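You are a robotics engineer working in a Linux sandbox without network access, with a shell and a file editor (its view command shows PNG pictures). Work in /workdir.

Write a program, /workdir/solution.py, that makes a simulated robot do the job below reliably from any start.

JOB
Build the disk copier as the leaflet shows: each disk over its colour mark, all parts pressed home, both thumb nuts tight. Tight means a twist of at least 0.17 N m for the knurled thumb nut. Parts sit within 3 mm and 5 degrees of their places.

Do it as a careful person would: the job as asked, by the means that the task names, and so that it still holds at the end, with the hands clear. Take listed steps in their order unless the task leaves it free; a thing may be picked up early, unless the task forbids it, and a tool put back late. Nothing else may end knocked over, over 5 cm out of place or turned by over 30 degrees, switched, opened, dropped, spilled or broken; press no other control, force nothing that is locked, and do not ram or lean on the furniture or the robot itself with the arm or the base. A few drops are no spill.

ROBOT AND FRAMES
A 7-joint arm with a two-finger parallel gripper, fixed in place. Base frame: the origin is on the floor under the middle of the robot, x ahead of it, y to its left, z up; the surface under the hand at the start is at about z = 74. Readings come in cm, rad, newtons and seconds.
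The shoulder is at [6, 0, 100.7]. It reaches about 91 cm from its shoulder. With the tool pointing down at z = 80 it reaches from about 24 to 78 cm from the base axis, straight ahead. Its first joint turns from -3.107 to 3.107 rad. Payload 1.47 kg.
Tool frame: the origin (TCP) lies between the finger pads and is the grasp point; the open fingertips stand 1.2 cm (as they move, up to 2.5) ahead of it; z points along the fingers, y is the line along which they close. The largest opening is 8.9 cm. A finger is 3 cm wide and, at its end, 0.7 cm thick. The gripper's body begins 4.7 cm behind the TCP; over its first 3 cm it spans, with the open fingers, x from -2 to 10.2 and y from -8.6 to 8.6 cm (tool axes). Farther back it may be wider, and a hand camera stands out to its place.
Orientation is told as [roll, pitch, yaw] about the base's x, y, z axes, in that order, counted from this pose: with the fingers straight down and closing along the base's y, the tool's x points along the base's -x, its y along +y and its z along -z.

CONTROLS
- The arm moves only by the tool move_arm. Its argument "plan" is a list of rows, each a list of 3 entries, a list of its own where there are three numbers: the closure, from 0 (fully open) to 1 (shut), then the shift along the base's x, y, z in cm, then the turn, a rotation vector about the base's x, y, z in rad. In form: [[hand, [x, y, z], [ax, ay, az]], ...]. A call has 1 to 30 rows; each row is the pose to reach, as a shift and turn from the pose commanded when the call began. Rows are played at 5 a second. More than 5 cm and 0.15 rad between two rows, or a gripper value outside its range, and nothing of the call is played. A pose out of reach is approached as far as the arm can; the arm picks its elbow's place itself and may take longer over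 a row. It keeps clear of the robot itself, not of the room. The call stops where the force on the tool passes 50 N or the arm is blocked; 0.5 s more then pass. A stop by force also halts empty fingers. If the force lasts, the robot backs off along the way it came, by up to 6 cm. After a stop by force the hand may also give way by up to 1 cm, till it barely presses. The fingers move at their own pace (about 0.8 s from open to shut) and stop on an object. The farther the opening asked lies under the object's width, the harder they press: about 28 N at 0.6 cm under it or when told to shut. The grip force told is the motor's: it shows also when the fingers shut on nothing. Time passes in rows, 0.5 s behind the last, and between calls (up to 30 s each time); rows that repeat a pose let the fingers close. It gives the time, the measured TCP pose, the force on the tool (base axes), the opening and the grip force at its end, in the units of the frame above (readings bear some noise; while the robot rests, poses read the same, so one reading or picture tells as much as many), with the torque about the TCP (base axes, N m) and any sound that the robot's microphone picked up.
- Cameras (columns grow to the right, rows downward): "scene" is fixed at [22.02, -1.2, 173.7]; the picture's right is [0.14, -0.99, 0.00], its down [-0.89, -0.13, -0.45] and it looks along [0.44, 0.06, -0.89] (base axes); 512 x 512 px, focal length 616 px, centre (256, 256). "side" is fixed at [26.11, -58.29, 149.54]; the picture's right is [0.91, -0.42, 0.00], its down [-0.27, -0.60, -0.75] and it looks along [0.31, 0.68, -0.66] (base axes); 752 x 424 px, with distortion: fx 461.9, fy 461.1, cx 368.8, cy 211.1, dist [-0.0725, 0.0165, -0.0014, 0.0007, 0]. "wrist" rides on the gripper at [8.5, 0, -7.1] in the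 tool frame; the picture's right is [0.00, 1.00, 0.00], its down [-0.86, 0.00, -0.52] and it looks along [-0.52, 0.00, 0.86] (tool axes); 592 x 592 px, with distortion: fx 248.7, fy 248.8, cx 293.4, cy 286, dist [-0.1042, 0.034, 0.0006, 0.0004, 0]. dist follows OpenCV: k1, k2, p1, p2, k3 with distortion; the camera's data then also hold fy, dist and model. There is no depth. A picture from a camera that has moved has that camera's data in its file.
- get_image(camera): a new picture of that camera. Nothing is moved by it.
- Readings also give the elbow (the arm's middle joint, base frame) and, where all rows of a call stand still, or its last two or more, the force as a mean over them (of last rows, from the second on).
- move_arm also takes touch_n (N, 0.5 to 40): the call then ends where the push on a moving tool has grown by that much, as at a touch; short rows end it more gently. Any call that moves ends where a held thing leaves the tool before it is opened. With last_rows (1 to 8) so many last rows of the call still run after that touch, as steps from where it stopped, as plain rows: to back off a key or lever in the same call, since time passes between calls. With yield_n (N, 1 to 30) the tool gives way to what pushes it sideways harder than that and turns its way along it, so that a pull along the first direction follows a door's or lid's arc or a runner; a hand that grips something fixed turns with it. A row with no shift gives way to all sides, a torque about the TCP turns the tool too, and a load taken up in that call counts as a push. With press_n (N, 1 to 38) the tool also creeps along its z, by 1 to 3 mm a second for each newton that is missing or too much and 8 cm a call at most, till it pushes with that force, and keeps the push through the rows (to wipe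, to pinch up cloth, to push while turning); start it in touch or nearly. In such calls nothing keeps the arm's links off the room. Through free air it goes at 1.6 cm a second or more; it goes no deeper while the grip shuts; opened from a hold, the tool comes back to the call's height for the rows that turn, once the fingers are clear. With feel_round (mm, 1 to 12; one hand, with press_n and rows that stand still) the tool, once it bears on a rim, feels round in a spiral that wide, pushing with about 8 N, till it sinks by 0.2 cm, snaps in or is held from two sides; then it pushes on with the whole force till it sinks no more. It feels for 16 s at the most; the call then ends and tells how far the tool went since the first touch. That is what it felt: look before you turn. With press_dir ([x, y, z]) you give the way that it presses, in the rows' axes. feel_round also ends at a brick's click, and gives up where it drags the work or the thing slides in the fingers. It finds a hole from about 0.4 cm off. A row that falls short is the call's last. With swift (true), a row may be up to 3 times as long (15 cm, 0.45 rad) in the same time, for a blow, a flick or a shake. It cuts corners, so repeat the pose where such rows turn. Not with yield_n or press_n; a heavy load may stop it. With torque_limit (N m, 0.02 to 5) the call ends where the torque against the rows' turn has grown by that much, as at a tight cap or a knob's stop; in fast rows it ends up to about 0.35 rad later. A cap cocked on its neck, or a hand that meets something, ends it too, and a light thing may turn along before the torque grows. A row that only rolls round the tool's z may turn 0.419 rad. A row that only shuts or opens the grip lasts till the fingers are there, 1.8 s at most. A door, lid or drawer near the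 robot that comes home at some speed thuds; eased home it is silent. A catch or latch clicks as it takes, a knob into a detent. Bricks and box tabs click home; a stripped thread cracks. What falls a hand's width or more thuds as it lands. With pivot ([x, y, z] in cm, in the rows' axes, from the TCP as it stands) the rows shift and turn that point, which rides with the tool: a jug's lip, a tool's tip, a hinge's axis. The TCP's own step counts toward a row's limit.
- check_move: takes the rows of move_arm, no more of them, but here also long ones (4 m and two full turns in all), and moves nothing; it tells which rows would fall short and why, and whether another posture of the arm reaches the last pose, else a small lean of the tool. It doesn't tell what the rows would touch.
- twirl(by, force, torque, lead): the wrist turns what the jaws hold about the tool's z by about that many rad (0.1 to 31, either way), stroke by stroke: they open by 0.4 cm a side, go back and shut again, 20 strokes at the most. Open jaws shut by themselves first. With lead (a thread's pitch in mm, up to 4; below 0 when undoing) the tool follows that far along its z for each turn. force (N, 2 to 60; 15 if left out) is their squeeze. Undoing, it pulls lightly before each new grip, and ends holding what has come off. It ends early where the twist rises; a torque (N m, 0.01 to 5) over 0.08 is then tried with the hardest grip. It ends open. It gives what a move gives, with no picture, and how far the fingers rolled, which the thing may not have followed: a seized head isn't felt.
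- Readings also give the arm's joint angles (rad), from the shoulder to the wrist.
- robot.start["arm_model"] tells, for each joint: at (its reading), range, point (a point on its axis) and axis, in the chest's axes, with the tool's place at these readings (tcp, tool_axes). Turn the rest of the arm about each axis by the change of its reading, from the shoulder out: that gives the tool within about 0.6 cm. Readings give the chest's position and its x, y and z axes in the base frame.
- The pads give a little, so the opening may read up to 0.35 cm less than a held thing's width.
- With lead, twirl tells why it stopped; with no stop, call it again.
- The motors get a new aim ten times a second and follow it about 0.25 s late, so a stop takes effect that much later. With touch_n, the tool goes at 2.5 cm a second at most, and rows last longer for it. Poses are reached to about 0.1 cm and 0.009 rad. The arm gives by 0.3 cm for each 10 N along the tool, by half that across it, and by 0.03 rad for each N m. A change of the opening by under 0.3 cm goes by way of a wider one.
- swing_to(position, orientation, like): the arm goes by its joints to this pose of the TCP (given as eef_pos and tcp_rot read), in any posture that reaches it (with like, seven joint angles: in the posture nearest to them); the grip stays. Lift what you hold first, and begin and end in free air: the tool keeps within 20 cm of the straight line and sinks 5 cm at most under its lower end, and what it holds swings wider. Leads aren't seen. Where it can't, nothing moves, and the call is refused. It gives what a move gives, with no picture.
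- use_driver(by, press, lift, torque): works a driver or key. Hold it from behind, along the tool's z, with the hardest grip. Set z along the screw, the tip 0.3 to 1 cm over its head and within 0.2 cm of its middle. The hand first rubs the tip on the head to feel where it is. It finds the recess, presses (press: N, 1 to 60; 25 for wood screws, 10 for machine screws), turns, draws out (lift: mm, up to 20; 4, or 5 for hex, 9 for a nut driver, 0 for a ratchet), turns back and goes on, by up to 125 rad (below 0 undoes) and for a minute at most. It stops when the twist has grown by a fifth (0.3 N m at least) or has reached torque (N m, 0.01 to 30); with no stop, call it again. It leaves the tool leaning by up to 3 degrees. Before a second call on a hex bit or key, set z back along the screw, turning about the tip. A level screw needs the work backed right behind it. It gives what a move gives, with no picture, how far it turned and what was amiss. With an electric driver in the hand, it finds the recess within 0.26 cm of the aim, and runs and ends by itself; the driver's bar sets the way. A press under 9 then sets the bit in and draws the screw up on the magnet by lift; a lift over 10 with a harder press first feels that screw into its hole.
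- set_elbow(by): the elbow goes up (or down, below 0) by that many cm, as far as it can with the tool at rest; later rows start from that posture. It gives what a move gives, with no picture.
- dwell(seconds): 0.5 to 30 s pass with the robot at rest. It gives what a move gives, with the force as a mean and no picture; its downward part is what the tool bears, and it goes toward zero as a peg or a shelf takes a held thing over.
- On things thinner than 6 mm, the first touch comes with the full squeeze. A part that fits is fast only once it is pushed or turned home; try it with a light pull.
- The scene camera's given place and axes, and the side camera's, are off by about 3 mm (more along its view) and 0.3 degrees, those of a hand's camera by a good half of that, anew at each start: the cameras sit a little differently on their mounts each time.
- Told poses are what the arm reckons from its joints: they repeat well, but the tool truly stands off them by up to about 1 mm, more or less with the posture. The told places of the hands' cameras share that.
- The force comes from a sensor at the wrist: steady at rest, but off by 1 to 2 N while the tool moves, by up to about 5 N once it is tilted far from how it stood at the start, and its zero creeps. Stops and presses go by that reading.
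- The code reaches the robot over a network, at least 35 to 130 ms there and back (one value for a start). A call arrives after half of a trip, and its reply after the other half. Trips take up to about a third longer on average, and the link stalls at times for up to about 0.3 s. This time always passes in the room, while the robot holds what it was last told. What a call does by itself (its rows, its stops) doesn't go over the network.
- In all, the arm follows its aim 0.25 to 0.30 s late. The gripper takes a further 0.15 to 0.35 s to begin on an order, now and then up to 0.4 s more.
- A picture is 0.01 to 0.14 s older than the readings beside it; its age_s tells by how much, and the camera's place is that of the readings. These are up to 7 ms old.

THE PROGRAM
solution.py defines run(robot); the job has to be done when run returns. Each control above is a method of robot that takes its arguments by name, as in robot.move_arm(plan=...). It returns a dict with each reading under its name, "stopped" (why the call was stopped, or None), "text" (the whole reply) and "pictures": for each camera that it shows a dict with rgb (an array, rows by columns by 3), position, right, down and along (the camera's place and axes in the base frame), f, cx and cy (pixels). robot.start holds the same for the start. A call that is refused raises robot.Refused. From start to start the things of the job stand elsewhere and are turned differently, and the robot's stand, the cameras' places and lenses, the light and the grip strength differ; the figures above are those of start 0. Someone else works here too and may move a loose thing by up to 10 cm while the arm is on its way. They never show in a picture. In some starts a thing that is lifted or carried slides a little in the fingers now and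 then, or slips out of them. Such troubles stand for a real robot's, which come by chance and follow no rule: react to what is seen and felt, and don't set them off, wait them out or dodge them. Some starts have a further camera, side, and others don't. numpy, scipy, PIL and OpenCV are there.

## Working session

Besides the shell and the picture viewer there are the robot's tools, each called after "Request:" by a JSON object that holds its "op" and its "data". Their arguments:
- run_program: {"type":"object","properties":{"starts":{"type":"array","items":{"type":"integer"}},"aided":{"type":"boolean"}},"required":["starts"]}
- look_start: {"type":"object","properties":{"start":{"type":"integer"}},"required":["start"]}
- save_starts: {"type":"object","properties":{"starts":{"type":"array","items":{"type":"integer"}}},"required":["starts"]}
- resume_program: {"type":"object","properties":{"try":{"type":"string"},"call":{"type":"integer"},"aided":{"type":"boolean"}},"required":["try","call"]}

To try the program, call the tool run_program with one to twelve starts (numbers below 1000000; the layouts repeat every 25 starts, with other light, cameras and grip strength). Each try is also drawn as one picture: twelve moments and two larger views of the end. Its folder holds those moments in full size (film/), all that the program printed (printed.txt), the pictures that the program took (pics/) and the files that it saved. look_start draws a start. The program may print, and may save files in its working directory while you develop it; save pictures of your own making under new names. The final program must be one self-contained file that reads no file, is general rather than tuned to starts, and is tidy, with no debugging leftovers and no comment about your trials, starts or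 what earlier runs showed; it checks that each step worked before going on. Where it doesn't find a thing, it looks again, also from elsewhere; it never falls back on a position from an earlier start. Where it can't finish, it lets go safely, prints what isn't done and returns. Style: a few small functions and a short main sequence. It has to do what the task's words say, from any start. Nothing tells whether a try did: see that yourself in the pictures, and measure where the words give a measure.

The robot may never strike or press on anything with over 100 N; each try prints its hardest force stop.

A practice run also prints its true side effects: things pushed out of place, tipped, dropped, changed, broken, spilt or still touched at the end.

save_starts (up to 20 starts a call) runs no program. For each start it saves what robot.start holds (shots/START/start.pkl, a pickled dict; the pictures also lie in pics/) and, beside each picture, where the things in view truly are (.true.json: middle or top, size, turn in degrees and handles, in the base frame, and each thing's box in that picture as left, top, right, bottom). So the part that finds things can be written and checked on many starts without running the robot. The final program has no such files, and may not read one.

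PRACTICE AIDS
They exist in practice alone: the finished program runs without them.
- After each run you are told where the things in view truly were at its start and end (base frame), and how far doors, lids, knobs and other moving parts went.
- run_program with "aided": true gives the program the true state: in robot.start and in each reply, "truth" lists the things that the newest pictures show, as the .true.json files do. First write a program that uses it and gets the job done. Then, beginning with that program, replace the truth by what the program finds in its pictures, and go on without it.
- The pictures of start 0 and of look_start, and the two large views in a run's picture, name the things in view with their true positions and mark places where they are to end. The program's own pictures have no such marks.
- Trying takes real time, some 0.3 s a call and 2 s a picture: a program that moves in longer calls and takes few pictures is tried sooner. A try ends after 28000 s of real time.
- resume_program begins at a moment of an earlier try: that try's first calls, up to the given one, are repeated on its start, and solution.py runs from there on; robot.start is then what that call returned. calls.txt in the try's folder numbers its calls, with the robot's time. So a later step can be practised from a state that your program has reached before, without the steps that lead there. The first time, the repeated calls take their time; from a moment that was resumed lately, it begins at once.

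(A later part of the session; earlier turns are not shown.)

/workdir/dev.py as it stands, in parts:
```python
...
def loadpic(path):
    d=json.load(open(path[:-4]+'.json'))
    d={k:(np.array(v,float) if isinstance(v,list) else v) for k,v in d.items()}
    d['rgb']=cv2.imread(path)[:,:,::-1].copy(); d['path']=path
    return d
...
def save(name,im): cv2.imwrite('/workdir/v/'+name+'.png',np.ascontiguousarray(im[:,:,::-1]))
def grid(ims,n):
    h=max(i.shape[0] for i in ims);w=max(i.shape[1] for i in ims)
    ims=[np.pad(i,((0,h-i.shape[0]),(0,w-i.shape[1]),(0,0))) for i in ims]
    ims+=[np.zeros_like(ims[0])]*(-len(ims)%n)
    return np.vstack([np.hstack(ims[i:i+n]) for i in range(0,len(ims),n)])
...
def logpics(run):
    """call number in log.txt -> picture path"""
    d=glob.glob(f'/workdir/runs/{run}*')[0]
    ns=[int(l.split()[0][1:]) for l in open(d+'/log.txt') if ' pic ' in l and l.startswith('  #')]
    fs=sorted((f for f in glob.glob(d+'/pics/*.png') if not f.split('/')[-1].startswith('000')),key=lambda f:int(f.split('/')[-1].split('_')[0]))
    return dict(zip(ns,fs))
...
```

```bash
cd /workdir && awk '/^STEP front wall/,0' runs/027_start524/log.txt | grep -v swing_to | cut -c1-250 | head -48; cat dev.py | head -40
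```

```text
STEP front wall call 303
PLAN front wall 2.56 0.8 [-0.0, -0.2, 6.11, 0.0, 0.0, 0.0] 0 cpu 0.2
  #304 move_arm {'n': 29, 'd': [2.35, 23.13, 5.44]} t 716.2 [57.1, 22.57, 93.93] F [-0.2, -0.3, -0.1] M [0.05, -0.05, 0.02] o 1.36 0.0 J [0.112, 0.333, 0.351, 1.716, -0.126, 1.114, -1.073]
  #306 move_arm {'n': 3, 'd': [0.0, 0.0, 0.0]} t 719.2 [57.14, 22.59, 93.96] F [-0.2, 0.1, 0.1] M [-0.01, -0.05, 0.01] o 1.56 0.2
  #307 pic wrist
refit rack [-0.02, -0.02, -0.0, 0.0, -0.0, 0.1] 0.84 265
refit front wall [0.0, -0.08, 0.0, 0.24, -0.0, -0.03] 0.67 200 T [-0.02, 0.0, 0.0] yaw -0.2 tilt 1
  #308 move_arm {'n': 5, 'd': [-0.13, 0.01, -7.14]} t 721.2 [56.99, 22.6, 86.79] F [-0.1, -0.2, 0.0] M [0.03, -0.02, 0.02] o 1.56 0.1
  #309 pic wrist
refit rack [0.02, 0.0, -0.0, 0.0, 0.0, -0.11] 0.75 517
refit front wall [-0.01, 0.02, 0.0, 0.23, 0.01, -0.02] 0.72 544 T [-0.02, 0.0, 0.01] yaw -0.0 tilt 1
  #310 move_arm {'touch_n': 6, 'n': 9, 'd': [-0.01, 0.0, -6.29]} t 725.4 [56.97, 22.59, 80.51] F [-0.5, 0.1, 0.1] M [-0.01, -0.08, 0.04] o 1.56 0.0
  #311 move_arm {'n': 3, 'd': [0.0, 0.0, 0.0]} t 727.1 [56.98, 22.59, 80.52] F [0.0, -0.1, 0.0] M [0.03, -0.08, 0.02] o 0.84 27.8
  #312 move_arm {'n': 6, 'd': [0.0, 0.0, 2.5]} t 728.9 [57.0, 22.61, 83.01] F [-0.2, 0.1, -0.7] M [-0.01, -0.04, 0.02] o 0.84 28.2
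  #313 move_arm {'n': 15, 'd': [4.81, -23.73, 14.52]} t 731.0 [57.82, 20.57, 103.27] F [2.2, -3.8, 0.5] M [0.33, 0.2, -0.02] o 0.0 22.6 J [0.305, 0.265, 0.094, 1.522, -0.042, 1.344, -1.155] stopped in row 7: the held thing left the tool; the commande
PRINT Trouble with the front wall: it slipped out of the fingers.
  #314 move_arm {'n': 3, 'd': [0.0, 0.0, 0.0]} t 732.7 [57.56, 21.12, 103.18] F [-0.3, -0.1, 0.3] M [0.02, -0.07, 0.0] o 0.4 0.1
  #315 move_arm {'n': 6, 'd': [0.0, 0.0, 5.0]} t 734.6 [57.56, 21.11, 108.2] F [-0.5, -0.3, 0.0] M [0.05, -0.11, 0.02] o 0.4 0.1
  #316 move_arm {'n': 5, 'd': [0.0, 0.0, 0.0]} t 736.2 [57.55, 21.1, 108.19] F [-0.1, -0.2, 0.0] M [0.02, -0.03, 0.01] o 0.4 0.0
AGAIN front wall call 317
  #318 move_arm {'n': 30, 'd': [-13.03, -23.83, -10.93]} t 743.9 [44.81, -3.25, 97.32] F [-0.2, -0.2, 0.0] M [0.03, -0.03, 0.02] o 0.4 0.1 J [0.07, -0.276, -0.141, 2.306, -0.044, 1.108, 2.347]
  #319 move_arm {'n': 3, 'd': [0.0, 0.0, 0.0]} t 745.1 [44.81, -3.25, 97.32] F [-0.3, 0.0, -0.2] M [-0.01, -0.05, 0.02] o 0.4 0.1
  #321 pic wrist
  #322 move_arm {'n': 30, 'd': [18.52, 8.36, 1.09]} t 753.0 [63.28, 5.11, 98.49] F [-0.2, -0.1, 0.2] M [0.02, -0.05, 0.02] o 0.4 0.0 J [-0.007, 0.353, 0.117, 1.534, -0.045, 1.258, -1.527]
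  #323 move_arm {'n': 9, 'd': [3.01, 2.44, -1.09]} t 755.5 [66.33, 7.55, 97.36] F [-0.1, 0.0, 0.0] M [-0.01, -0.04, 0.01] o 0.4 0.0
  #325 pic wrist
  #326 move_arm {'n': 30, 'd': [0.72, -22.24, 0.02]} t 763.4 [67.03, -14.66, 97.29] F [-0.1, 0.1, -0.1] M [-0.03, -0.04, 0.02] o 0.4 0.1 J [0.199, 0.653, -0.674, 1.239, 0.398, 1.379, 1.138]
  #327 move_arm {'n': 11, 'd': [-1.28, -6.16, -0.02]} t 766.3 [65.71, -20.9, 97.35] F [-0.3, 0.0, 0.2] M [-0.01, -0.08, 0.01] o 0.4 0.0
  #331 pic wrist
  #332 move_arm {'n': 30, 'd': [4.15, -4.01, -2.3]} t 776.6 [69.95, -24.88, 95.03] F [-0.5, 0.4, 0.1] M [-0.05, -0.09, 0.04] o 0.4 0.0 J [-0.614, 0.738, 0.494, 1.145, -0.534, 1.234, -1.361]
  #333 move_arm {'n': 8, 'd': [0.74, -0.56, -0.32]} t 778.9 [70.65, -25.44, 94.75] F [-0.2, 0.1, -0.2] M [-0.04, -0.05, 0.01] o 0.4 0.0
  #336 pic wrist
  #337 move_arm {'n': 30, 'd': [-21.2, -11.53, 2.46]} t 788.0 [49.41, -36.99, 97.2] F [-0.3, -0.2, -0.1] M [0.03, -0.05, 0.03] o 0.4 0.1 J [-0.141, 0.377, -0.658, 1.632, 0.209, 1.18, 1.197]
  #338 move_arm {'n': 11, 'd': [-6.12, -0.86, 0.17]} t 790.9 [43.31, -37.8, 97.37] F [-0.3, -0.1, 0.0] M [0.02, -0.04, 0.01] o 0.4 0.1
  #343 pic wrist
  #344 move_arm {'n': 30, 'd': [3.14, 21.2, 0.44]} t 802.1 [46.4, -16.62, 97.75] F [-0.2, -0.3, -0.1] M [0.03, -0.05, 0.03] o 0.4 0.0 J [-0.623, -0.117, 0.225, 2.136, 0.028, 1.119, -1.23]
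  #345 move_arm {'n': 12, 'd': [-1.15, 5.95, -0.44]} t 805.1 [45.31, -10.62, 97.35] F [-0.4, -0.3, 0.1] M [0.05, -0.09, 0.02] o 0.4 0.0
  #347 pic wrist
refit base [-0.03, 0.01, 0.0, -0.0, -0.03, 0.06] 0.73 1813 T [0.04, -0.0, -0.05] yaw -0.3 tilt 0
refit base [-0.03, 0.01, 0.0, -0.0, -0.03, 0.06] 0.73 1814 T [0.04, -0.0, -0.05] yaw -0.3 tilt 0
refit tray [-0.09, -0.05, -0.0, -0.02, -0.01, 0.07] 0.83 1742
refit tray [-0.09, -0.05, -0.0, -0.02, -0.01, 0.07] 0.83 1742
refit rack [0.02, -0.12, 0.0, -0.0, 0.01, -0.15] 0.68 615
refit rack [0.02, -0.12, 0.0, -0.0, 0.01, -0.15] 0.68 615
  #348 move_arm {'n': 30, 'd': [10.88, 30.56, -2.36]} t 816.0 [56.23, 19.86, 94.91] F [-0.1, -0.4, 0.2] M [0.04, -0.05, 0.02] o 0.4 0.0 J [0.173, 0.257, 0.229, 1.777, -0.066, 1.119, 2.349]
  #349 move_arm {'n': 3, 'd': [0.0, 0.0, 0.0]} t 817.3 [56.21, 19.89, 94.93] F [-0.5, -0.2, -0.3] M [0.03, -0.09, 0.03] o 0.4 0.0
  #351 pic wrist
  #352 move_arm {'n': 16, 'd': [3.72, 1.77, 0.0]} t 822.5 [59.92, 21.64, 94.97] F [-0.4, 0.0, -0.3] M [-0.01, -0.08, 0.02] o 0.4 0.0 J [0.229, 0.393, 0.187, 1.583, -0.077, 1.173, 0.759]
"""dev helpers: pictures, projection, triangulation"""
import numpy as np, cv2, json, glob
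from scipy.spatial.transform import Rotation as Rot
from scipy.optimize import least_squares
np.set_printoptions(precision=3,suppress=True,linewidth=160)
def loadpic(path):
    d=json.load(open(path[:-4]+'.json'))
    d={k:(np.array(v,float) if isinstance(v,list) else v) for k,v in d.items()}
    d['rgb']=cv2.imread(path)[:,:,::-1].copy(); d['path']=path
    return d
def axes(p):
    u,_,vt=np.linalg.svd(np.array([p['right'],p['down'],p['along']])); return u@vt
def KD(p): return np.array([[p['f'],0,p['cx']],[0,p.get('fy',p['f']),p['cy']],[0,0,1]]),np.array(p.get('dist',np.zeros(5)),float)
def proj(p,X):
    c=(np.asarray(X,float)-p['position'])@axes(p).T
    x,y=c[...,0]/c[...,2],c[...,1]/c[...,2]; K,(k1,k2,p1,p2,k3)=KD(p); r=x*x+y*y
    g=1+r*(k1+r*(k2+r*k3))
    return np.stack([K[0,0]*(x*g+2*p1*x*y+p2*(r+2*x*x))+K[0,2],K[1,1]*(y*g+p1*(r+2*y*y)+2*p2*x*y)+K[1,2]],-1)
def ray(p,uv):
    K,D=KD(p)
    n=cv2.undistortPointsIter(np.asarray(uv,float).reshape(-1,1,2),K,D,None,None,(3,50,1e-9)).reshape(-1,2)
    d=np.c_[n,np.ones(len(n))]@axes(p); return d/np.linalg.norm(d,axis=1)[:,None]
def onz(p,uv,z):
    d=ray(p,uv); return p['position']+d*((z-p['position'][2])/d[:,2])[:,None]
def tri(ps,uvs):
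    A=np.zeros((3,3));b=np.zeros(3)
    for p,uv in zip(ps,uvs):
        d=ray(p,uv)[0];M=np.eye(3)-np.outer(d,d);A+=M;b+=M@p['position']
    return np.linalg.solve(A,b)
def rect(p,o,ex,ey,xr,yr,s):
    """plane picture; x right, y up; s px per cm"""
    xs=np.arange(xr[0],xr[1],1/s); ys=np.arange(yr[1],yr[0],-1/s)
    X=np.asarray(o,float)+xs[None,:,None]*np.asarray(ex,float)+ys[:,None,None]*np.asarray(ey,float)
    uv=proj(p,X).astype(np.float32)
    return cv2.remap(p['rgb'],uv[...,0],uv[...,1],cv2.INTER_CUBIC)
def ticks(im,xr,yr,s,step=1):
    im=np.ascontiguousarray(im)
    for x in np.arange(np.ceil(xr[0]/step)*step,xr[1],step):
        u=int(round((x-xr[0])*s)); cv2.putText(im,f'{x:g}',(u+2,12),0,0.4,(255,0,255),1)
        for y in np.arange(np.ceil(yr[0]/step)*step,yr[1],step):
```

```bash
cd /workdir && sed -n 40,80p dev.py; ls runs/027_start524 runs/027_start524/film | head -40; grep -n "locate\|AGAIN" runs/027_start524/log.txt | cut -c1-200 | head -30
```

```text
        for y in np.arange(np.ceil(yr[0]/step)*step,yr[1],step):
            v=int(round((yr[1]-y)*s)); cv2.drawMarker(im,(u,v),(255,0,255),0,5,1)
    for y in np.arange(np.ceil(yr[0]/step)*step,yr[1],step):
        cv2.putText(im,f'{y:g}',(2,int(round((yr[1]-y)*s))-2),0,0.4,(255,0,255),1)
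    return im
def save(name,im): cv2.imwrite('/workdir/v/'+name+'.png',np.ascontiguousarray(im[:,:,::-1]))
def grid(ims,n):
    h=max(i.shape[0] for i in ims);w=max(i.shape[1] for i in ims)
    ims=[np.pad(i,((0,h-i.shape[0]),(0,w-i.shape[1]),(0,0))) for i in ims]
    ims+=[np.zeros_like(ims[0])]*(-len(ims)%n)
    return np.vstack([np.hstack(ims[i:i+n]) for i in range(0,len(ims),n)])
def pics(run,cam='wrist'): return [loadpic(f) for f in sorted(glob.glob(f'/workdir/runs/{run}*/pics/*_{cam}.png'),key=lambda f:int(f.split('/')[-1].split('_')[0]))]
def logpics(run):
    """call number in log.txt -> picture path"""
    d=glob.glob(f'/workdir/runs/{run}*')[0]
    ns=[int(l.split()[0][1:]) for l in open(d+'/log.txt') if ' pic ' in l and l.startswith('  #')]
    fs=sorted((f for f in glob.glob(d+'/pics/*.png') if not f.split('/')[-1].startswith('000')),key=lambda f:int(f.split('/')[-1].split('_')[0]))
    return dict(zip(ns,fs))
def sheet(run,ns,n=3,crop=(120,470,120,470),k=1.7,name='a'):
    L=logpics(run); out=[]
    for i in ns:
        im=cv2.resize(loadpic(L[i])['rgb'][crop[0]:crop[1],crop[2]:crop[3]],None,fx=k,fy=k,interpolation=cv2.INTER_CUBIC)
        cv2.putText(im,str(i),(4,18),0,.6,(255,255,0),2); out.append(im)
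    save(name,grid(out,n))
runs/027_start524:
calls.txt
film
film.png
log.txt
looks.pkl
pics
printed.txt
solution.py
state_135.pkl
state_155.pkl
state_178.pkl
state_197.pkl
state_217.pkl
state_237.pkl
state_257.pkl
state_277.pkl
state_303.pkl
state_317.pkl
state_431.pkl
state_547.pkl

runs/027_start524/film:
00_0s.png
01_46s.png
02_97s.png
03_128s.png
04_239s.png
05_424s.png
06_584s.png
07_816s.png
08_1136s.png
09_1353s.png
10_1599s.png
11_1848s.png
98:locate fan [ 40.3 -14.7  76.7] 4 1.51 [40.3, -14.7, 73.99, -0.0, -0.01, 12.36] T [0.0, 0.1, 0.01] yaw -0.4 tilt 0 cpu 10.0
99:locate power module [ 40.3 -14.7  76.7] 4 0.87 [41.7, -16.3, 75.5, 90.0, 0.0, -76.97] T [6.08, -18.09, -0.6] yaw 61.0 tilt 0 cpu 7.2
113:locate power module [ 46.9 -34.8  74.7] 4 1.97 [46.92, -34.64, 74.01, 0.0, 0.0, 163.81] T [-0.02, 0.04, -0.01] yaw 0.2 tilt 0 cpu 6.8
128:locate heat sink [ 61.8 -37.5  74.9] 4 1.72 [61.83, -37.43, 74.01, -0.0, 0.0, -71.78] T [-0.03, 0.03, -0.01] yaw 89.8 tilt 0 cpu 12.9
129:locate left nut [ 61.8 -37.5  74.9] 4 1.31 [61.04, -37.86, 75.22, -95.96, -75.1, -65.76] cpu 20.1
145:locate left nut [ 54.4 -36.   75. ] 4 2.25 [54.54, -36.14, 74.51, -21.81, -15.06, -30.67] cpu 20.8
159:locate right nut [48.5 -3.  74.5] 4 2.31 [48.53, -2.93, 74.01, -0.0, 0.0, 80.73] cpu 21.3
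456:AGAIN front wall call 317
520:locate front wall [62.  31.6 78.4] 4 0.57 [65.89, 31.56, 73.97, 4.1, 2.15, -0.34] T [-13.25, -8.34, -2.14] yaw -89.7 tilt 90 cpu 22.8
536:locate front wall [77.9  3.2 78.2] 4 0.68 [77.93, 4.41, 77.22, 24.08, 16.23, -82.9] T [-21.3, -3.57, -1.6] yaw -12.1 tilt 0 cpu 21.7
550:locate front wall [79.9 12.7 79.8] 4 1.12 [78.61, 11.24, 73.52, 3.33, 2.47, 90.22] T [-24.27, -11.93, 1.51] yaw -5.2 tilt 0 cpu 20.2
564:locate front wall [79.5 19.6 78.5] 4 0.8 [78.75, 23.07, 78.39, 28.63, -82.91, 62.43] T [-26.25, 4.0, -2.65] yaw 27.6 tilt 90 cpu 24.2
578:locate front wall [ 81.7 -23.2  78.4] 4 0.56 [78.37, -23.66, 74.14, 7.29, -1.59, 87.23] T [-24.32, 23.32, 0.92] yaw -2.2 tilt 0 cpu 19.9
583:AGAIN front wall call 431
647:locate front wall [60.8 31.5 78.7] 4 0.65 [60.84, 31.52, 73.82, 25.33, -1.38, -0.8] T [-7.92, -6.76, -1.51] yaw -89.2 tilt 90 cpu 22.2
660:locate front wall [42.5  4.9 75.9] 4 0.25 [38.37, -4.83, 77.73, -23.57, -30.98, 3.0] T [18.63, 2.87, -1.86] yaw 82.0 tilt 0 cpu 23.4
674:locate front wall [83.3 28.  75.9] 4 0.51 [87.89, 22.07, 79.49, -52.85, -70.3, 51.55] T [-30.79, 0.6, -4.24] yaw 38.4 tilt 90 cpu 20.1
677:locate front wall [93.7 27.9 78.8] 1 0.58 [86.03, 23.38, 80.19, 82.1, -0.86, 179.67] T [-33.26, -5.07, -4.39] yaw -89.7 tilt 90 cpu 4.0
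693:locate front wall [ 75.  -20.3  81.7] 4 0.68 [75.57, -7.92, 82.11, -4.85, 2.35, -88.54] T [-20.95, 7.6, -7.1] yaw -6.5 tilt 0 cpu 17.6
708:locate front wall [43.3 62.7 78.3] 4 0.62 [38.62, 72.5, 75.1, 24.67, -1.6, 90.64] T [12.16, -49.72, -2.81] yaw -0.6 tilt 90 cpu 22.1
713:AGAIN front wall call 547
777:locate front wall [62.8 31.7 78.7] 4 0.59 [65.75, 32.77, 76.36, 26.7, 1.67, -178.54] T [-12.78, -12.23, -4.0] yaw 88.5 tilt 90 cpu 24.2
793:locate front wall [76.4  7.7 77.8] 4 1.14 [78.5, 9.67, 73.81, 8.21, 5.28, 90.76] T [-24.52, -10.57, 1.29] yaw -5.8 tilt 0 cpu 24.1
807:locate front wall [79.2  4.5 78.8] 4 0.81 [76.65, 3.4, 79.4, 93.95, 67.47, 4.26] T [-21.71, 0.5, 0.19] yaw 80.7 tilt 0 cpu 24.1
821:locate front wall [ 79.8 -24.   81.2] 4 0.43 [82.58, -22.15, 80.66, 53.66, -59.88, -0.04] T [-25.66, 25.31, -2.48] yaw 85.0 tilt 0 cpu 20.4
```

```bash
cd /workdir && python3 -c "
from dev import *
L=logpics('027_start524'); ks=[k for k in L if 348<k<362][:4]
L2=logpics('027_start505'); k2=[k for k in L2 if 686<k<700][:4]
print(ks,k2)
ims=[loadpic(L[k])['rgb'] for k in ks[:3]]+[cv2.resize(loadpic(L2[k])['rgb'][190:390,190:390],(592,592),interpolation=cv2.INTER_CUBIC) for k in k2[:3]]
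save('a',grid(ims,3))"
```

```text
[351, 354, 357, 360] [690, 693, 696, 699]
```

View /workdir/v/a.png

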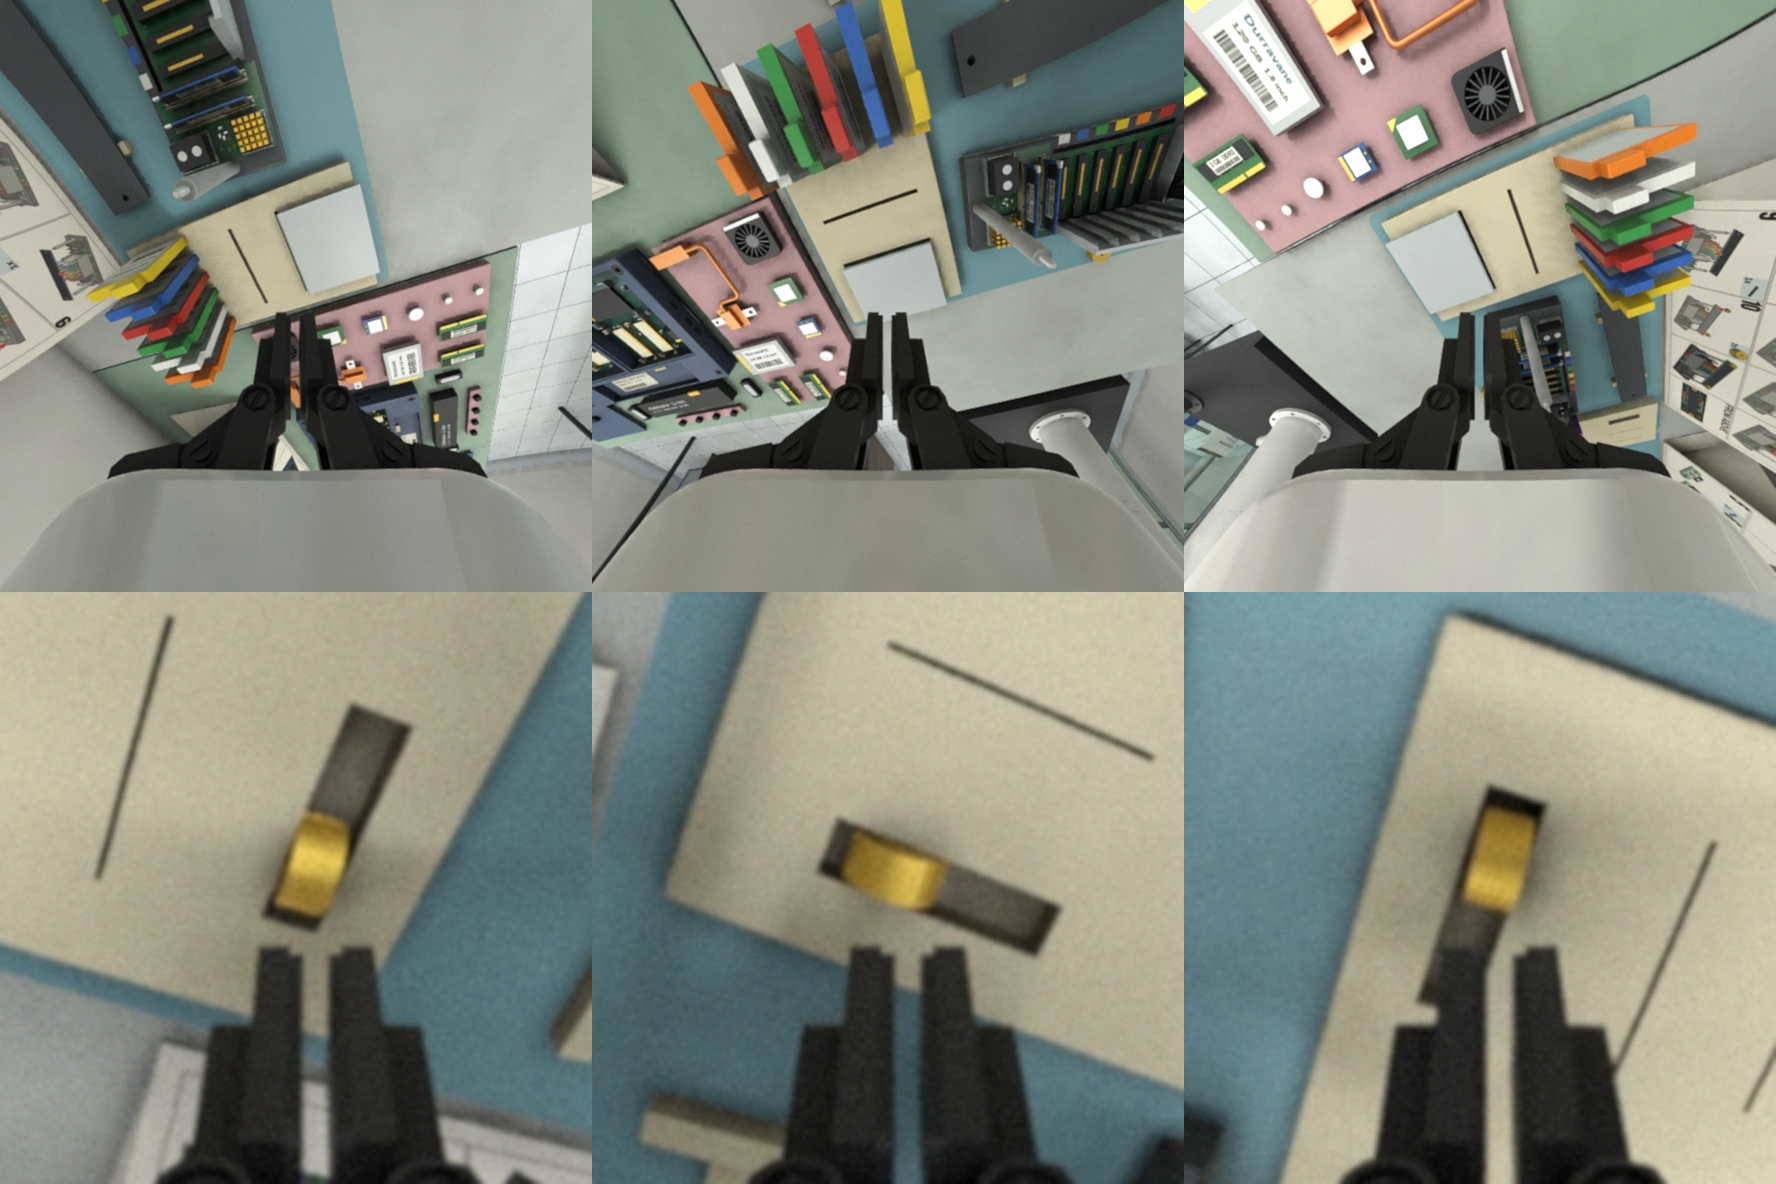

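```bash
cd /workdir && for r in 021_start305 021_start317; do grep -B8 -A2 "heard: pop" runs/$r/log.txt | cut -c1-210; echo; done; grep -n "^STEP\|^PRINT\|^ASIDE\|^PLAN\|^locate\|^AGAIN" runs/027_start510/log.txt | awk '/STEP heat sink/{on=1} /STEP right nut/{on=0} !on' | cut -c1-200
```

```text
pressed -0.030879369330747863
  #85 move_arm {'touch_n': 4, 'n': 11, 'd': [0.0, 0.0, -2.5]} t 151.7 [58.8, -11.24, 86.34] F [-0.3, 0.5, 0.2] M [-0.08, -0.04, 0.0] o 0.0 23.0
  #86 move_arm {'touch_n': 35, 'n': 19, 'd': [0.0, 0.0, -2.5]} t 156.1 [59.49, -11.24, 86.27] F [-5.3, 3.1, 33.3] M [0.05, 0.19, -0.04] o 0.0 22.5
  #87 move_arm {'n': 3, 'd': [0.0, 0.0, 3.0]} t 157.3 [58.77, -11.22, 86.79] F [-0.7, 0.6, -0.1] M [-0.09, -0.09, -0.01] o 0.0 22.7
  #88 move_arm {'n': 3, 'd': [0.0, 0.0, 0.0]} t 158.6 [58.76, -11.22, 86.78] F [-0.5, 0.5, -0.1] M [-0.08, -0.07, -0.01] o 0.0 23.1
  #89 move_arm {'n': 8, 'd': [-7.44, -0.06, 2.0]} t 160.8 [51.32, -11.27, 88.82] F [0.4, 0.4, -0.6] M [-0.06, 0.06, 0.0] o 0.0 22.5
  #90 swing_to {} t 161.7 [50.79, -11.3, 88.85] F [0.5, 0.4, -0.8] M [-0.06, 0.06, 0.01] o 0.0 22.1 J [-0.195, 0.072, -0.052, 2.196, 0.007, 0.873, -1.829]
  #91 move_arm {'touch_n': 4, 'n': 13, 'd': [0.0, 0.0, -3.0]} t 164.5 [50.82, -11.29, 86.34] F [-0.3, 0.4, 0.4] M [-0.08, -0.04, 0.0] o 0.0 21.7 stopped in row 11: touch the
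  #92 move_arm {'touch_n': 20, 'n': 19, 'd': [0.0, 0.0, -2.5]} t 167.2 [51.13, -11.29, 86.34] F [-0.2, 0.2, 1.1] M [-0.02, -0.02, -0.01] o 0.0 22.9 heard: pop stopped in row 10: touch the
  #93 move_arm {'n': 3, 'd': [0.0, 0.0, 2.51]} t 168.3 [51.15, -11.32, 88.73] F [0.1, 0.4, -0.3] M [-0.07, 0.01, -0.01] o 0.0 22.7
pressed -0.012189606798060026

  #64 move_arm {'touch_n': 8, 'n': 16, 'd': [0.0, 0.0, -5.36]} t 122.3 [46.92, -5.48, 87.57] F [0.1, -0.3, -1.1] M [0.06, 0.01, 0.02] o 7.0 28.0
  #65 move_arm {'touch_n': 12, 'n': 11, 'd': [0.0, 0.0, -1.3]} t 124.9 [46.92, -5.49, 86.9] F [-0.4, -0.2, 0.8] M [0.06, 0.09, -0.01] o 7.0 27.9 heard: snap stopped in row 10: touch the
lowered [-0.02, 0.01, 0.03, 0.21, 0.01, 0.04]
  #66 move_arm {'n': 3, 'd': [0.0, 0.0, 0.0]} t 126.3 [46.91, -5.49, 86.9] F [0.4, -0.5, 0.1] M [0.08, 0.05, 0.0] o 7.52 0.1
  #67 move_arm {'n': 7, 'd': [0.0, 0.0, 6.29]} t 128.4 [46.9, -5.48, 93.18] F [0.5, -0.4, 0.0] M [0.07, 0.08, 0.0] o 7.52 0.0
  #68 move_arm {'n': 3, 'd': [0.0, 0.0, 0.0]} t 130.7 [46.91, -5.48, 93.18] F [0.4, -0.4, 0.0] M [0.06, 0.05, 0.0] o 0.0 21.6
  #69 move_arm {'n': 7, 'd': [-1.98, 5.27, -4.33]} t 132.8 [44.95, -0.26, 88.83] F [0.4, -0.2, 0.1] M [0.04, 0.06, 0.01] o 0.0 21.1
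  #70 swing_to {} t 133.7 [44.94, -0.15, 88.84] F [0.2, -0.1, 0.0] M [0.02, 0.03, 0.01] o 0.0 21.9 J [-0.089, -0.157, 0.082, 2.452, 0.019, 0.848, 1.915]
  #71 move_arm {'touch_n': 4, 'n': 13, 'd': [0.0, 0.0, -3.0]} t 136.7 [44.94, -0.16, 86.21] F [0.2, -0.3, 0.4] M [0.03, 0.02, 0.0] o 0.0 21.5 heard: pop stopped in row 12: touch the
  #72 move_arm {'touch_n': 20, 'n': 19, 'd': [0.0, 0.0, -2.5]} t 139.1 [45.26, -0.26, 86.22] F [0.5, 0.2, 1.4] M [-0.01, 0.07, 0.0] o 0.0 21.5 stopped in row 9: touch the 
  #73 move_arm {'n': 3, 'd': [0.0, 0.0, 2.63]} t 140.3 [45.22, -0.23, 88.77] F [0.2, -0.5, -0.1] M [0.09, 0.02, -0.01] o 0.0 21.4

101:locate fan [44.7 -7.8 77. ] 4 1.49 [44.73, -7.8, 73.98, -0.0, 0.01, 102.33] T [-0.03, 0.0, 0.02] yaw -0.3 tilt 0 cpu 8.3
102:locate power module [44.7 -7.8 77. ] 4 0.74 [46.75, -8.21, 75.75, -98.65, -0.73, 12.01] T [24.14, 2.14, -0.52] yaw -5.0 tilt 90 cpu 6.9
116:locate power module [70.7 -5.3 75.3] 4 1.74 [69.86, -5.07, 75.08, -1.6, 90.0, -10.49] T [-0.05, 0.01, 0.02] yaw 17.5 tilt 90 cpu 6.7
133:locate heat sink [ 46.8 -35.6  75. ] 4 1.5 [46.72, -35.62, 73.98, -0.0, -0.0, -116.98] T [-0.02, 0.02, 0.02] yaw -0.0 tilt 0 cpu 13.4
134:locate left nut [ 46.8 -35.6  75. ] 4 1.01 [45.64, -35.39, 75.11, -132.01, 90.0, -144.75] cpu 19.5
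149:locate left nut [ 63.3 -18.   76.4] 4 2.29 [63.22, -17.99, 75.8, 0.0, -0.0, -24.93] cpu 20.9
165:locate right nut [ 65.7 -33.5  74.7] 4 2.28 [65.82, -33.64, 73.99, -0.0, -0.0, -87.0] cpu 20.0
181:STEP power module call 141
182:PLAN power module inf 0 None None cpu 0.5
183:ASIDE power module
184:PLAN power module inf 0 None None cpu 4.8
185:PLAN power module 2.96 3.0 [-1.83, 0.0, 1.4, 180.0, 90.0, 0.0] 22 cpu 0.8
207:PLAN power module inf 0 None None cpu 1.0
208:ASIDE power module
209:PLAN power module 9.9 3.0 [-2.13, 0.0, 2.65, 0.0, 67.5, -180.0] 17 cpu 7.8
231:PLAN power module 3.76 2.2 [-0.0, 0.59, 3.48, 0.0, 7.5, 90.0] 1 cpu 0.6
240:PRINT Trouble with the power module: the power module is not where it was.
244:AGAIN power module call 182
293:locate fan [44.5 -7.9 76.6] 4 1.48 [44.74, -7.81, 73.99, 0.0, -0.01, -77.66] T [-0.04, 0.01, 0.01] yaw -0.3 tilt 0 cpu 9.2
294:locate power module [44.5 -7.9 76.6] 4 0.76 [41.91, -8.76, 75.5, -90.0, -0.0, -74.59] T [9.52, -12.48, 1.2] yaw -60.4 tilt 0 cpu 5.8
308:locate power module [ 52.1 -21.   76.8] 4 2.03 [52.32, -21.08, 75.8, -0.0, 0.0, -134.93] T [-0.02, 0.08, -0.0] yaw -0.1 tilt 0 cpu 6.8
324:locate heat sink [ 46.8 -35.6  74.9] 4 1.56 [46.72, -35.62, 74.0, -0.0, 0.0, 62.93] T [-0.02, 0.02, 0.0] yaw 0.1 tilt 0 cpu 12.0
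325:locate left nut [ 46.8 -35.6  74.9] 4 1.18 [47.15, -35.88, 74.93, -14.48, 3.13, 33.18] cpu 17.7
340:locate left nut [ 63.1 -18.   76.5] 4 2.26 [63.23, -17.99, 75.8, 0.0, -0.0, 169.95] cpu 16.5
354:locate right nut [ 65.8 -33.8  74.5] 4 2.28 [65.82, -33.64, 73.99, 0.0, 0.0, -51.95] cpu 20.1
355:PLAN power module 3.76 2.2 [0.0, -0.59, 3.48, -0.0, 7.5, -90.0] 0 cpu 0.9
918:STEP right nut call 651
919:PLAN right nut inf 0 None None cpu 0.0
920:ASIDE right nut
921:PLAN right nut 5.48 2.4 [0.69, -0.4, 2.75, -0.0, 0.0, -30.0] 97 cpu 10.1
946:PLAN right nut 1.97 2.4 [0.0, 0.0, 2.75, 0.0, 0.0, 165.0] 0 cpu 0.1
979:PLAN right nut inf 0 None None cpu 0.0
980:ASIDE right nut
981:PLAN right nut inf 0 None None cpu 0.4
982:PLAN right nut 11.6 2.4 [-1.32, 0.76, -1.55, -180.0, -60.0, 150.0] 76 cpu 12.6
1005:PLAN right nut inf 0 None None cpu 0.0
1006:ASIDE right nut
1007:PLAN right nut 11.0 2.4 [-1.61, 0.93, 2.24, 0.0, 67.5, 150.0] 74 cpu 16.1
1028:PLAN right nut 1.96 2.4 [0.0, 0.0, 2.75, 0.0, 0.0, 105.0] 2 cpu 0.1
1039:PRINT Trouble with the right nut: the fingers did not get the right nut.
1044:AGAIN right nut call 737
1114:locate right nut [63.9 -1.5 75. ] 4 2.2 [63.93, -1.41, 74.28, -5.05, -15.37, 26.39] cpu 15.0
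1115:PLAN right nut inf 0 None None cpu 0.0
1116:ASIDE right nut
1117:PLAN right nut 5.54 2.4 [0.58, 0.0, 2.75, 0.0, 15.0, 0.0] 30 cpu 7.0
1143:PLAN right nut 1.97 2.4 [0.0, 0.0, 2.75, 0.0, 0.0, 45.0] 4 cpu 0.1
1202:PRINT The copier is built, and both nuts are tight.
```

```bash
cd /workdir && cat src/35_find.py; grep -n "LOOKS\|grey" src/30_vision.py | head; sed -n 1,75p src/30_vision.py
```

```text
# ---------------------------------------------------------------- finding things

# Redness and yellowness, their spread, and the range of the logarithm of lightness, with its softness.
COLOURS = {
    "beige": (0.04, 0.15, 0.04, -1.1, 0.5, 0.1), "paper": (0.012, 0.045, 0.02, -0.25, 0.6, 0.08),
    "dark": (-0.05, -0.04, 0.14, -9, -0.6, 0.08), "black": (-0.02, -0.03, 0.1, -9, -0.85, 0.17),
    "gold": (0.2, 0.72, 0.24, -1.3, 0.6, 0.1), "purple": (0.27, -0.33, 0.16, -1.4, 0.4, 0.1),
    "pink": (0.24, 0.06, 0.08, -0.9, 0.4, 0.1), "grey": (-0.02, -0.02, 0.05, -0.8, -0.1, 0.08),
    "red": (0.95, 0.48, 0.25, -1.6, 0.3, 0.1), "orange": (0.62, 0.72, 0.2, -1.4, 0.4, 0.1),
    "yellow": (0.13, 0.9, 0.22, -1.2, 0.6, 0.1), "green": (-0.6, 0.25, 0.22, -1.6, 0.3, 0.1),
    "blue": (-0.24, -0.64, 0.21, -1.8, 0.3, 0.1), "white": (0.0, 0.02, 0.05, -0.3, 0.9, 0.1),
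    "pale": (-0.01, 0.01, 0.042, -1.0, 0.9, 0.1),
}


def white_of(views):
    """The colour of the gripper's grey body, at the lightness of the room's lighter surfaces."""
    body = np.mean([np.median(view.rgb[-60:, 200:400], axis=(0, 1)) for view in views], axis=0)
    return body / body.mean() * np.percentile([view.rgb[:450:4, ::4].mean(-1) for view in views], 75)


def filled(layer):
    """A layer in which all that a frame of high values encloses is high as well."""
    frames = cv2.morphologyEx(np.uint8(layer > 0.5), cv2.MORPH_CLOSE, np.ones((5, 5), np.uint8))
    for contour in cv2.findContours(frames, cv2.RETR_EXTERNAL, cv2.CHAIN_APPROX_SIMPLE)[0]:
        cv2.fillConvexPoly(layer, cv2.convexHull(contour), 1)
    return layer


def likeness(rgb, colour):
    """How much white-balanced pixels look of a colour, or framed by it, from 0 to 1."""
    if colour.endswith(" frame"):
        return filled(likeness(rgb, colour.split()[0]))
    redness, yellowness, spread, darkest, lightest, soft = COLOURS[colour]
    r, g, b = np.moveaxis(rgb, -1, 0)
    level = (r + g + b) / 3 + 0.045
    off = ((r - g) / level - redness) ** 2 + (((r + g) / 2 - b) / level - yellowness) ** 2
    light = np.log(level - 0.035)
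    return np.exp(-(off / spread ** 2) ** 2 / 8) / (1 + np.exp((darkest - light) / soft) + np.exp((light - lightest) / soft))


def colour_layers(view, colour, white, covers):
    """For each pixel, its likeness to the colour and a weight: both are 0 where the hand or the covers are."""
    free = np.pad(np.ones(np.subtract(view.rgb.shape[:2], 2), np.float32), 1)
    solid = union([view.hand, *covers])
    ends = solid.corners().reshape(-1, 8, 3)[:, BOX_EDGES]
    points = np.linspace(ends[:, :, 0], ends[:, :, 1], 9, axis=1).reshape(len(ends), -1, 3)
    for pixels, ahead in zip(view.project(points), (points - view.eye) @ view.pose[:3, 2] > 1):
        if ahead.any():
            cv2.fillConvexPoly(free, cv2.convexHull(pixels[ahead].astype(np.int32)), 0)
    return np.dstack([free * likeness(cv2.GaussianBlur(np.float32(view.rgb), None, 0.8) / np.float32(white), colour), free]).astype(np.float32)


def colour_at(points, sights):
    """How much points look of a colour, on average over the sights: views with their colour layers."""
    sums = sum(sample(layers, view.project(points)) for view, layers in sights)
    return sums[..., 0] / (sums[..., 1] + 0.7)


def probes(shape):
    """A shape's largest boxes, a width of border that suits it, and points just within them and at that width outside."""
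    volumes = shape.solid.halves.prod(1)
    largest, random = np.argsort(-volumes)[:4], np.random.default_rng(0)
    body = Boxes(shape.solid.poses[largest], shape.solid.halves[largest])
    which = np.repeat(random.choice(len(largest), 24, p=volumes[largest] / volumes[largest].sum()), 4)
    surface = (random.uniform(-1, 1, (24, 1, 3)) * [(1, 1, 1), (1, -1, -1), (-1, 1, -1), (-1, -1, 1)]).reshape(-1, 3)
    surface /= abs(surface).max(1, keepdims=True)
    border = np.clip(0.1 * body.halves.max() + 0.3, 0.45, 1.2)
    inner, outer = (np.einsum("kij,kj->ki", body.poses[which, :3, :3], surface * np.maximum(body.halves[which] + grow, 0))
                    + body.poses[which, :3, 3] for grow in (-0.35 * border, border))
    return body, border, inner[:48], outer


def contrast(shape, poses, sights):
    """For each pose, how much more of its colour shows within a shape's outline than round it, and how well its marks show."""
    body, border, inner, outer = probes(shape)
    points = np.r_[inner, outer, shape.marks] @ poses[:, :3, :3].swapaxes(1, 2) + poses[:, None, :3, 3]
    within, around, on_marks, by_marks = np.zeros((4, len(poses), 2))
    for view, layers in sights:
        eyes = np.einsum("nij,ni->nj", poses[:, :3, :3], view.eye - poses[:, :3, 3])[:, None]
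        inside, outside, marks = np.split(sample(layers, view.project(points)), np.cumsum([len(inner), len(outer)]), axis=1)
        marks = marks * (unit(eyes - shape.marks)[..., 2:] > 0.25)
        within += inside.sum(1)
        around += (outside * (ray_hits(eyes, outer - eyes, body, -0.35 * border) == np.inf)[..., None]).sum(1)
        on_marks += marks[:, :8].sum(1)
        by_marks += marks[:, 8:].sum(1)
    marked = (by_marks[:, 0] - on_marks[:, 0] - 0.15 * by_marks[:, 1]) / (by_marks[:, 1] + 8)
    return within[:, 0] / (within[:, 1] + 25) - (around[:, 0] + 3) / (around[:, 1] + 10) + np.minimum(marked, 0.45)


def moved(poses, centres, amounts):
    """Poses after shifts and turns about centres."""
    turns = Rotation.from_rotvec(amounts[:, 3:]).as_matrix()
    result = poses.copy()
    result[:, :3] = turns @ poses[:, :3]
    result[:, :3, 3] += centres + amounts[:, :3] - np.einsum("nij,nj->ni", turns, centres)
    return result


def climb(shape, poses, sights, doubt, others):
    """Lets the best of many poses climb, by steps within the doubt, to where the shape stands out most."""
    middle = np.r_[middle_of(shape), 1]
    core = Boxes(shape.solid.poses[:1], np.maximum(shape.solid.halves[:1] - 0.4, 0))

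    def merit(poses):
        sunk = np.minimum(gap(poses[:, None] @ core.poses, core.halves, others, 0.0), 0)
        return contrast(shape, poses, sights) + 0.5 * sunk

    merits = merit(poses)
    for count, size in zip(len(poses) / 25 * 0.8 ** np.arange(12), 0.82 ** np.arange(12)):
        keep = np.argsort(-merits)[:int(count) + 2]
        parents = np.repeat(poses[keep], 8, axis=0)
        young = moved(parents, (parents @ middle)[:, :3], size * RANDOM.normal(size=(len(parents), len(doubt))) @ doubt)
        family = np.concatenate([poses[keep, None], young.reshape(-1, 8, 4, 4)], axis=1)
        merits = np.c_[merits[keep], merit(young).reshape(-1, 8)]
        poses, merits = family[np.arange(len(keep)), merits.argmax(1)], merits.max(1)
    return poses[merits.argmax()], merits.max()


def search(shape, sights, points, others, rest=None, yaws=(-PI, PI), count=1500):
    """Where near the points a shape stands out most, and how much: in any attitude, or shifted and turned from a rest."""
    chances = colour_at(points, sights).ravel().astype(float) ** 3 + 1e-9
    spots = RANDOM.choice(points.reshape(-1, 3), count, p=chances / chances.sum())
    poses, step = np.tile(np.eye(4) if rest is None else rest, (count, 1, 1)), 0.25 + 0.15 * shape.solid.halves.max()
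    if rest is None:
        poses[::2, :3, :3] = Rotation.random(count // 2, RANDOM).as_matrix()
    middles = (poses @ shape.solid.poses[0])[:, :3, 3]
    poses = moved(poses, middles, np.c_[(spots - middles) * (1, 1, rest is None), np.outer(RANDOM.uniform(*yaws, count), Z)])
    return climb(shape, poses, sights, loose(step, 0.25, step, 0.2) if rest is None else loose(step, 0.15, 0, 0), others)


def lattice(centre, reach, heights, step):
    """Points on a grid round the origin of a frame, at some heights; reach: one number, or one for x and one for y."""
    xs, ys = (np.arange(-r, r + step / 2, step) for r in np.broadcast_to(reach, 2))
    return apply(centre, np.stack(np.meshgrid(xs, ys, heights), -1).reshape(len(ys), -1, 3))


def top_of(shape):
    """The middle of a shape's top."""
    corners = shape.solid.corners()
    return corners[corners[:, 2] > corners[:, 2].max() - 0.01].mean(0)


def resting(shape, spot, attitude):
    """The pose of a shape that lies on a spot in some attitude."""
    pose = attitude @ shift(-middle_of(shape))
    return shift(spot - span(shape.solid.at(pose))[0] * Z) @ pose


def locate(shape, spot, sights, others, floors):
    """How well a shape near a spot suits colours and edges, and its pose: flat on one of the floors, or leaning."""
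    middle, views, leaning, roughs = middle_of(shape), [view for view, _ in sights], loose(0.2, 0.13, 0.2, 0.13), []
    for reach in shape.solid.halves.max() * np.array([1, 1, 0.5, 0.3, 0.3, 0.1, 0.1]):
        roughs.append(search(shape, sights, lattice(shift(spot), reach, np.linspace(-0.3, 0.3, 3) * reach, reach / 4), others))
        roughs.sort(key=lambda rough: -rough[1])
        spot = apply(roughs[0][0], middle)
    rests = [resting(shape, spot * (1, 1, 0) + floor * Z, attitude) for floor in floors for attitude in ATTITUDES]
    starts = [(*search(shape, sights, spot[None, None], others, rest, count=150), loose(0.15, 0.08), 0.08)
              for rest in rests if abs(apply(rest, middle)[2] - spot[2]) < 1.2]
    poses = [pose for pose, _ in roughs[:3]]
    for vector in Rotation.create_group("O").as_rotvec():
        pose = poses[0] @ twist(middle, np.r_[0, 0, 0, vector])
        if not any(nearly(pose, other @ alike, 99, 0.1) for other in poses for alike in shape.alike):
            poses.append(pose)
    starts += [(pose, merit, leaning, 0) for pose, merit in zip(poses, contrast(shape, np.array(poses), sights))]

    def fitted(pose, doubt, bonus):
        match = fit(shape, pose, views, others, doubt)
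        return contrast(shape, match.pose[None], sights)[0] + match.share + bonus + 0.05 * pose[2, 2], match.pose

    best = max(merit for _, merit, _, _ in starts)
    found = [fitted(pose, doubt, bonus) for pose, merit, doubt, bonus in starts if merit > best - 0.25]
    for _ in range(2):
        pose = max(found, key=lambda entry: entry[0])[1]
        found += [fitted(pose @ twist(shape.solid.poses[0, :3, 3], np.r_[0, 0, 0, PI * axis]), sliding(shape, pose, 0.2, 0.1), 0)
                  for axis in (0 * X, X, Y, Z)]
    return max(found, key=lambda entry: entry[0])

# ---------------------------------------------------------------- pictures

GAMMA = 2.2
LIGHT = (np.arange(256, dtype=np.float32) / 255) ** GAMMA      # the light that each pixel value stands for


class View:
    """A picture with its camera; hand is the solid that hides part of it."""

    def __init__(self, picture, hand=None):
        u, _, vt = np.linalg.svd(np.array([picture[k] for k in ("right", "down", "along")]).T)
        self.told = shift(picture["position"])
        self.told[:3, :3] = u @ vt
        self.pose, self.hand = self.told, hand
        self.focal = np.array([picture["f"], picture.get("fy", picture["f"])])
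        self.centre = np.array([picture["cx"], picture["cy"]]) - 0.5
        self.dist = picture.get("dist", np.zeros(5))
        self.rgb = np.ascontiguousarray(picture["rgb"], np.uint8)
        self.eye = self.pose[:3, 3]

    def correct(self, mount):
        self.pose = self.told @ mount
        self.eye = self.pose[:3, 3]
        return self

    def project(self, points):
        local = (points - self.eye) @ self.pose[:3, :3]
        depth = np.maximum(local[..., 2], 1e-3)
        x, y = local[..., 0] / depth, local[..., 1] / depth
        k1, k2, p1, p2, k3 = self.dist
        r = x * x + y * y
        bend = 1 + r * (k1 + r * (k2 + r * k3))
        bent = [x * bend + 2 * p1 * x * y + p2 * (r + 2 * x * x), y * bend + p1 * (r + 2 * y * y) + 2 * p2 * x * y]
        return np.clip(np.stack(bent, -1) * self.focal + self.centre, -1e4, 1e4)

    def frames(self, points, border=3):
        pixels = self.project(points)
        return ((pixels > border) & (pixels < np.array(self.rgb.shape[1::-1]) - 1 - border)).all(-1)

    def shows(self, points, solids):
        solids = solids if self.hand is None else union([solids, self.hand])
        seen = self.frames(points)
        seen[seen] = ray_hits(self.eye, points[seen] - self.eye, solids, 0.01) > 0.999
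        return seen


def sample(image, pixels):
    grid = pixels.reshape(len(pixels), -1, 2).astype(np.float32)
    values = cv2.remap(image, grid, None, cv2.INTER_LINEAR, borderMode=cv2.BORDER_REPLICATE)
    return values.reshape(pixels.shape[:-1] + image.shape[2:])


def edge_points(edges, spacing):
    """Points along the edges, and the edges' directions there."""
    along = edges[:, 1] - edges[:, 0]
    counts = np.maximum(2, np.round(np.linalg.norm(along, axis=1) / spacing)).astype(int)
    which = np.repeat(np.arange(len(edges)), counts)
    share = np.concatenate([(np.arange(c) + 0.5) / c for c in counts])
    return edges[which, 0] + along[which] * share[:, None], unit(along[which])


STEP = 0.5      # px between the samples of an edge profile


def edge_profiles(view, points, tangents, width):
    """How strong an edge the picture has beside each point, from 0 to 1, and the way across it."""
    pixels = view.project(points)
    along = unit(view.project(points + 0.01 * tangents) - pixels)
    across = along[:, ::-1] * (1, -1)
    offsets = np.arange(-width - 1, width + 2) * STEP
    line = pixels[:, None] + offsets[:, None] * across[:, None]
    light = sample(cv2.LUT(view.rgb, LIGHT), np.stack([line + k * along[:, None] for k in (-1, 0, 1)], 1)).mean(1)
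    level = ndimage.maximum_filter1d(light.mean(-1), 13, axis=1)[:, 1:-1] + 1e-4
    steps = np.linalg.norm(light[:, 2:] - light[:, :-2], axis=-1)
    return steps / (1.1 * level + 0.35 * level ** (1 - 1 / GAMMA)), across
```

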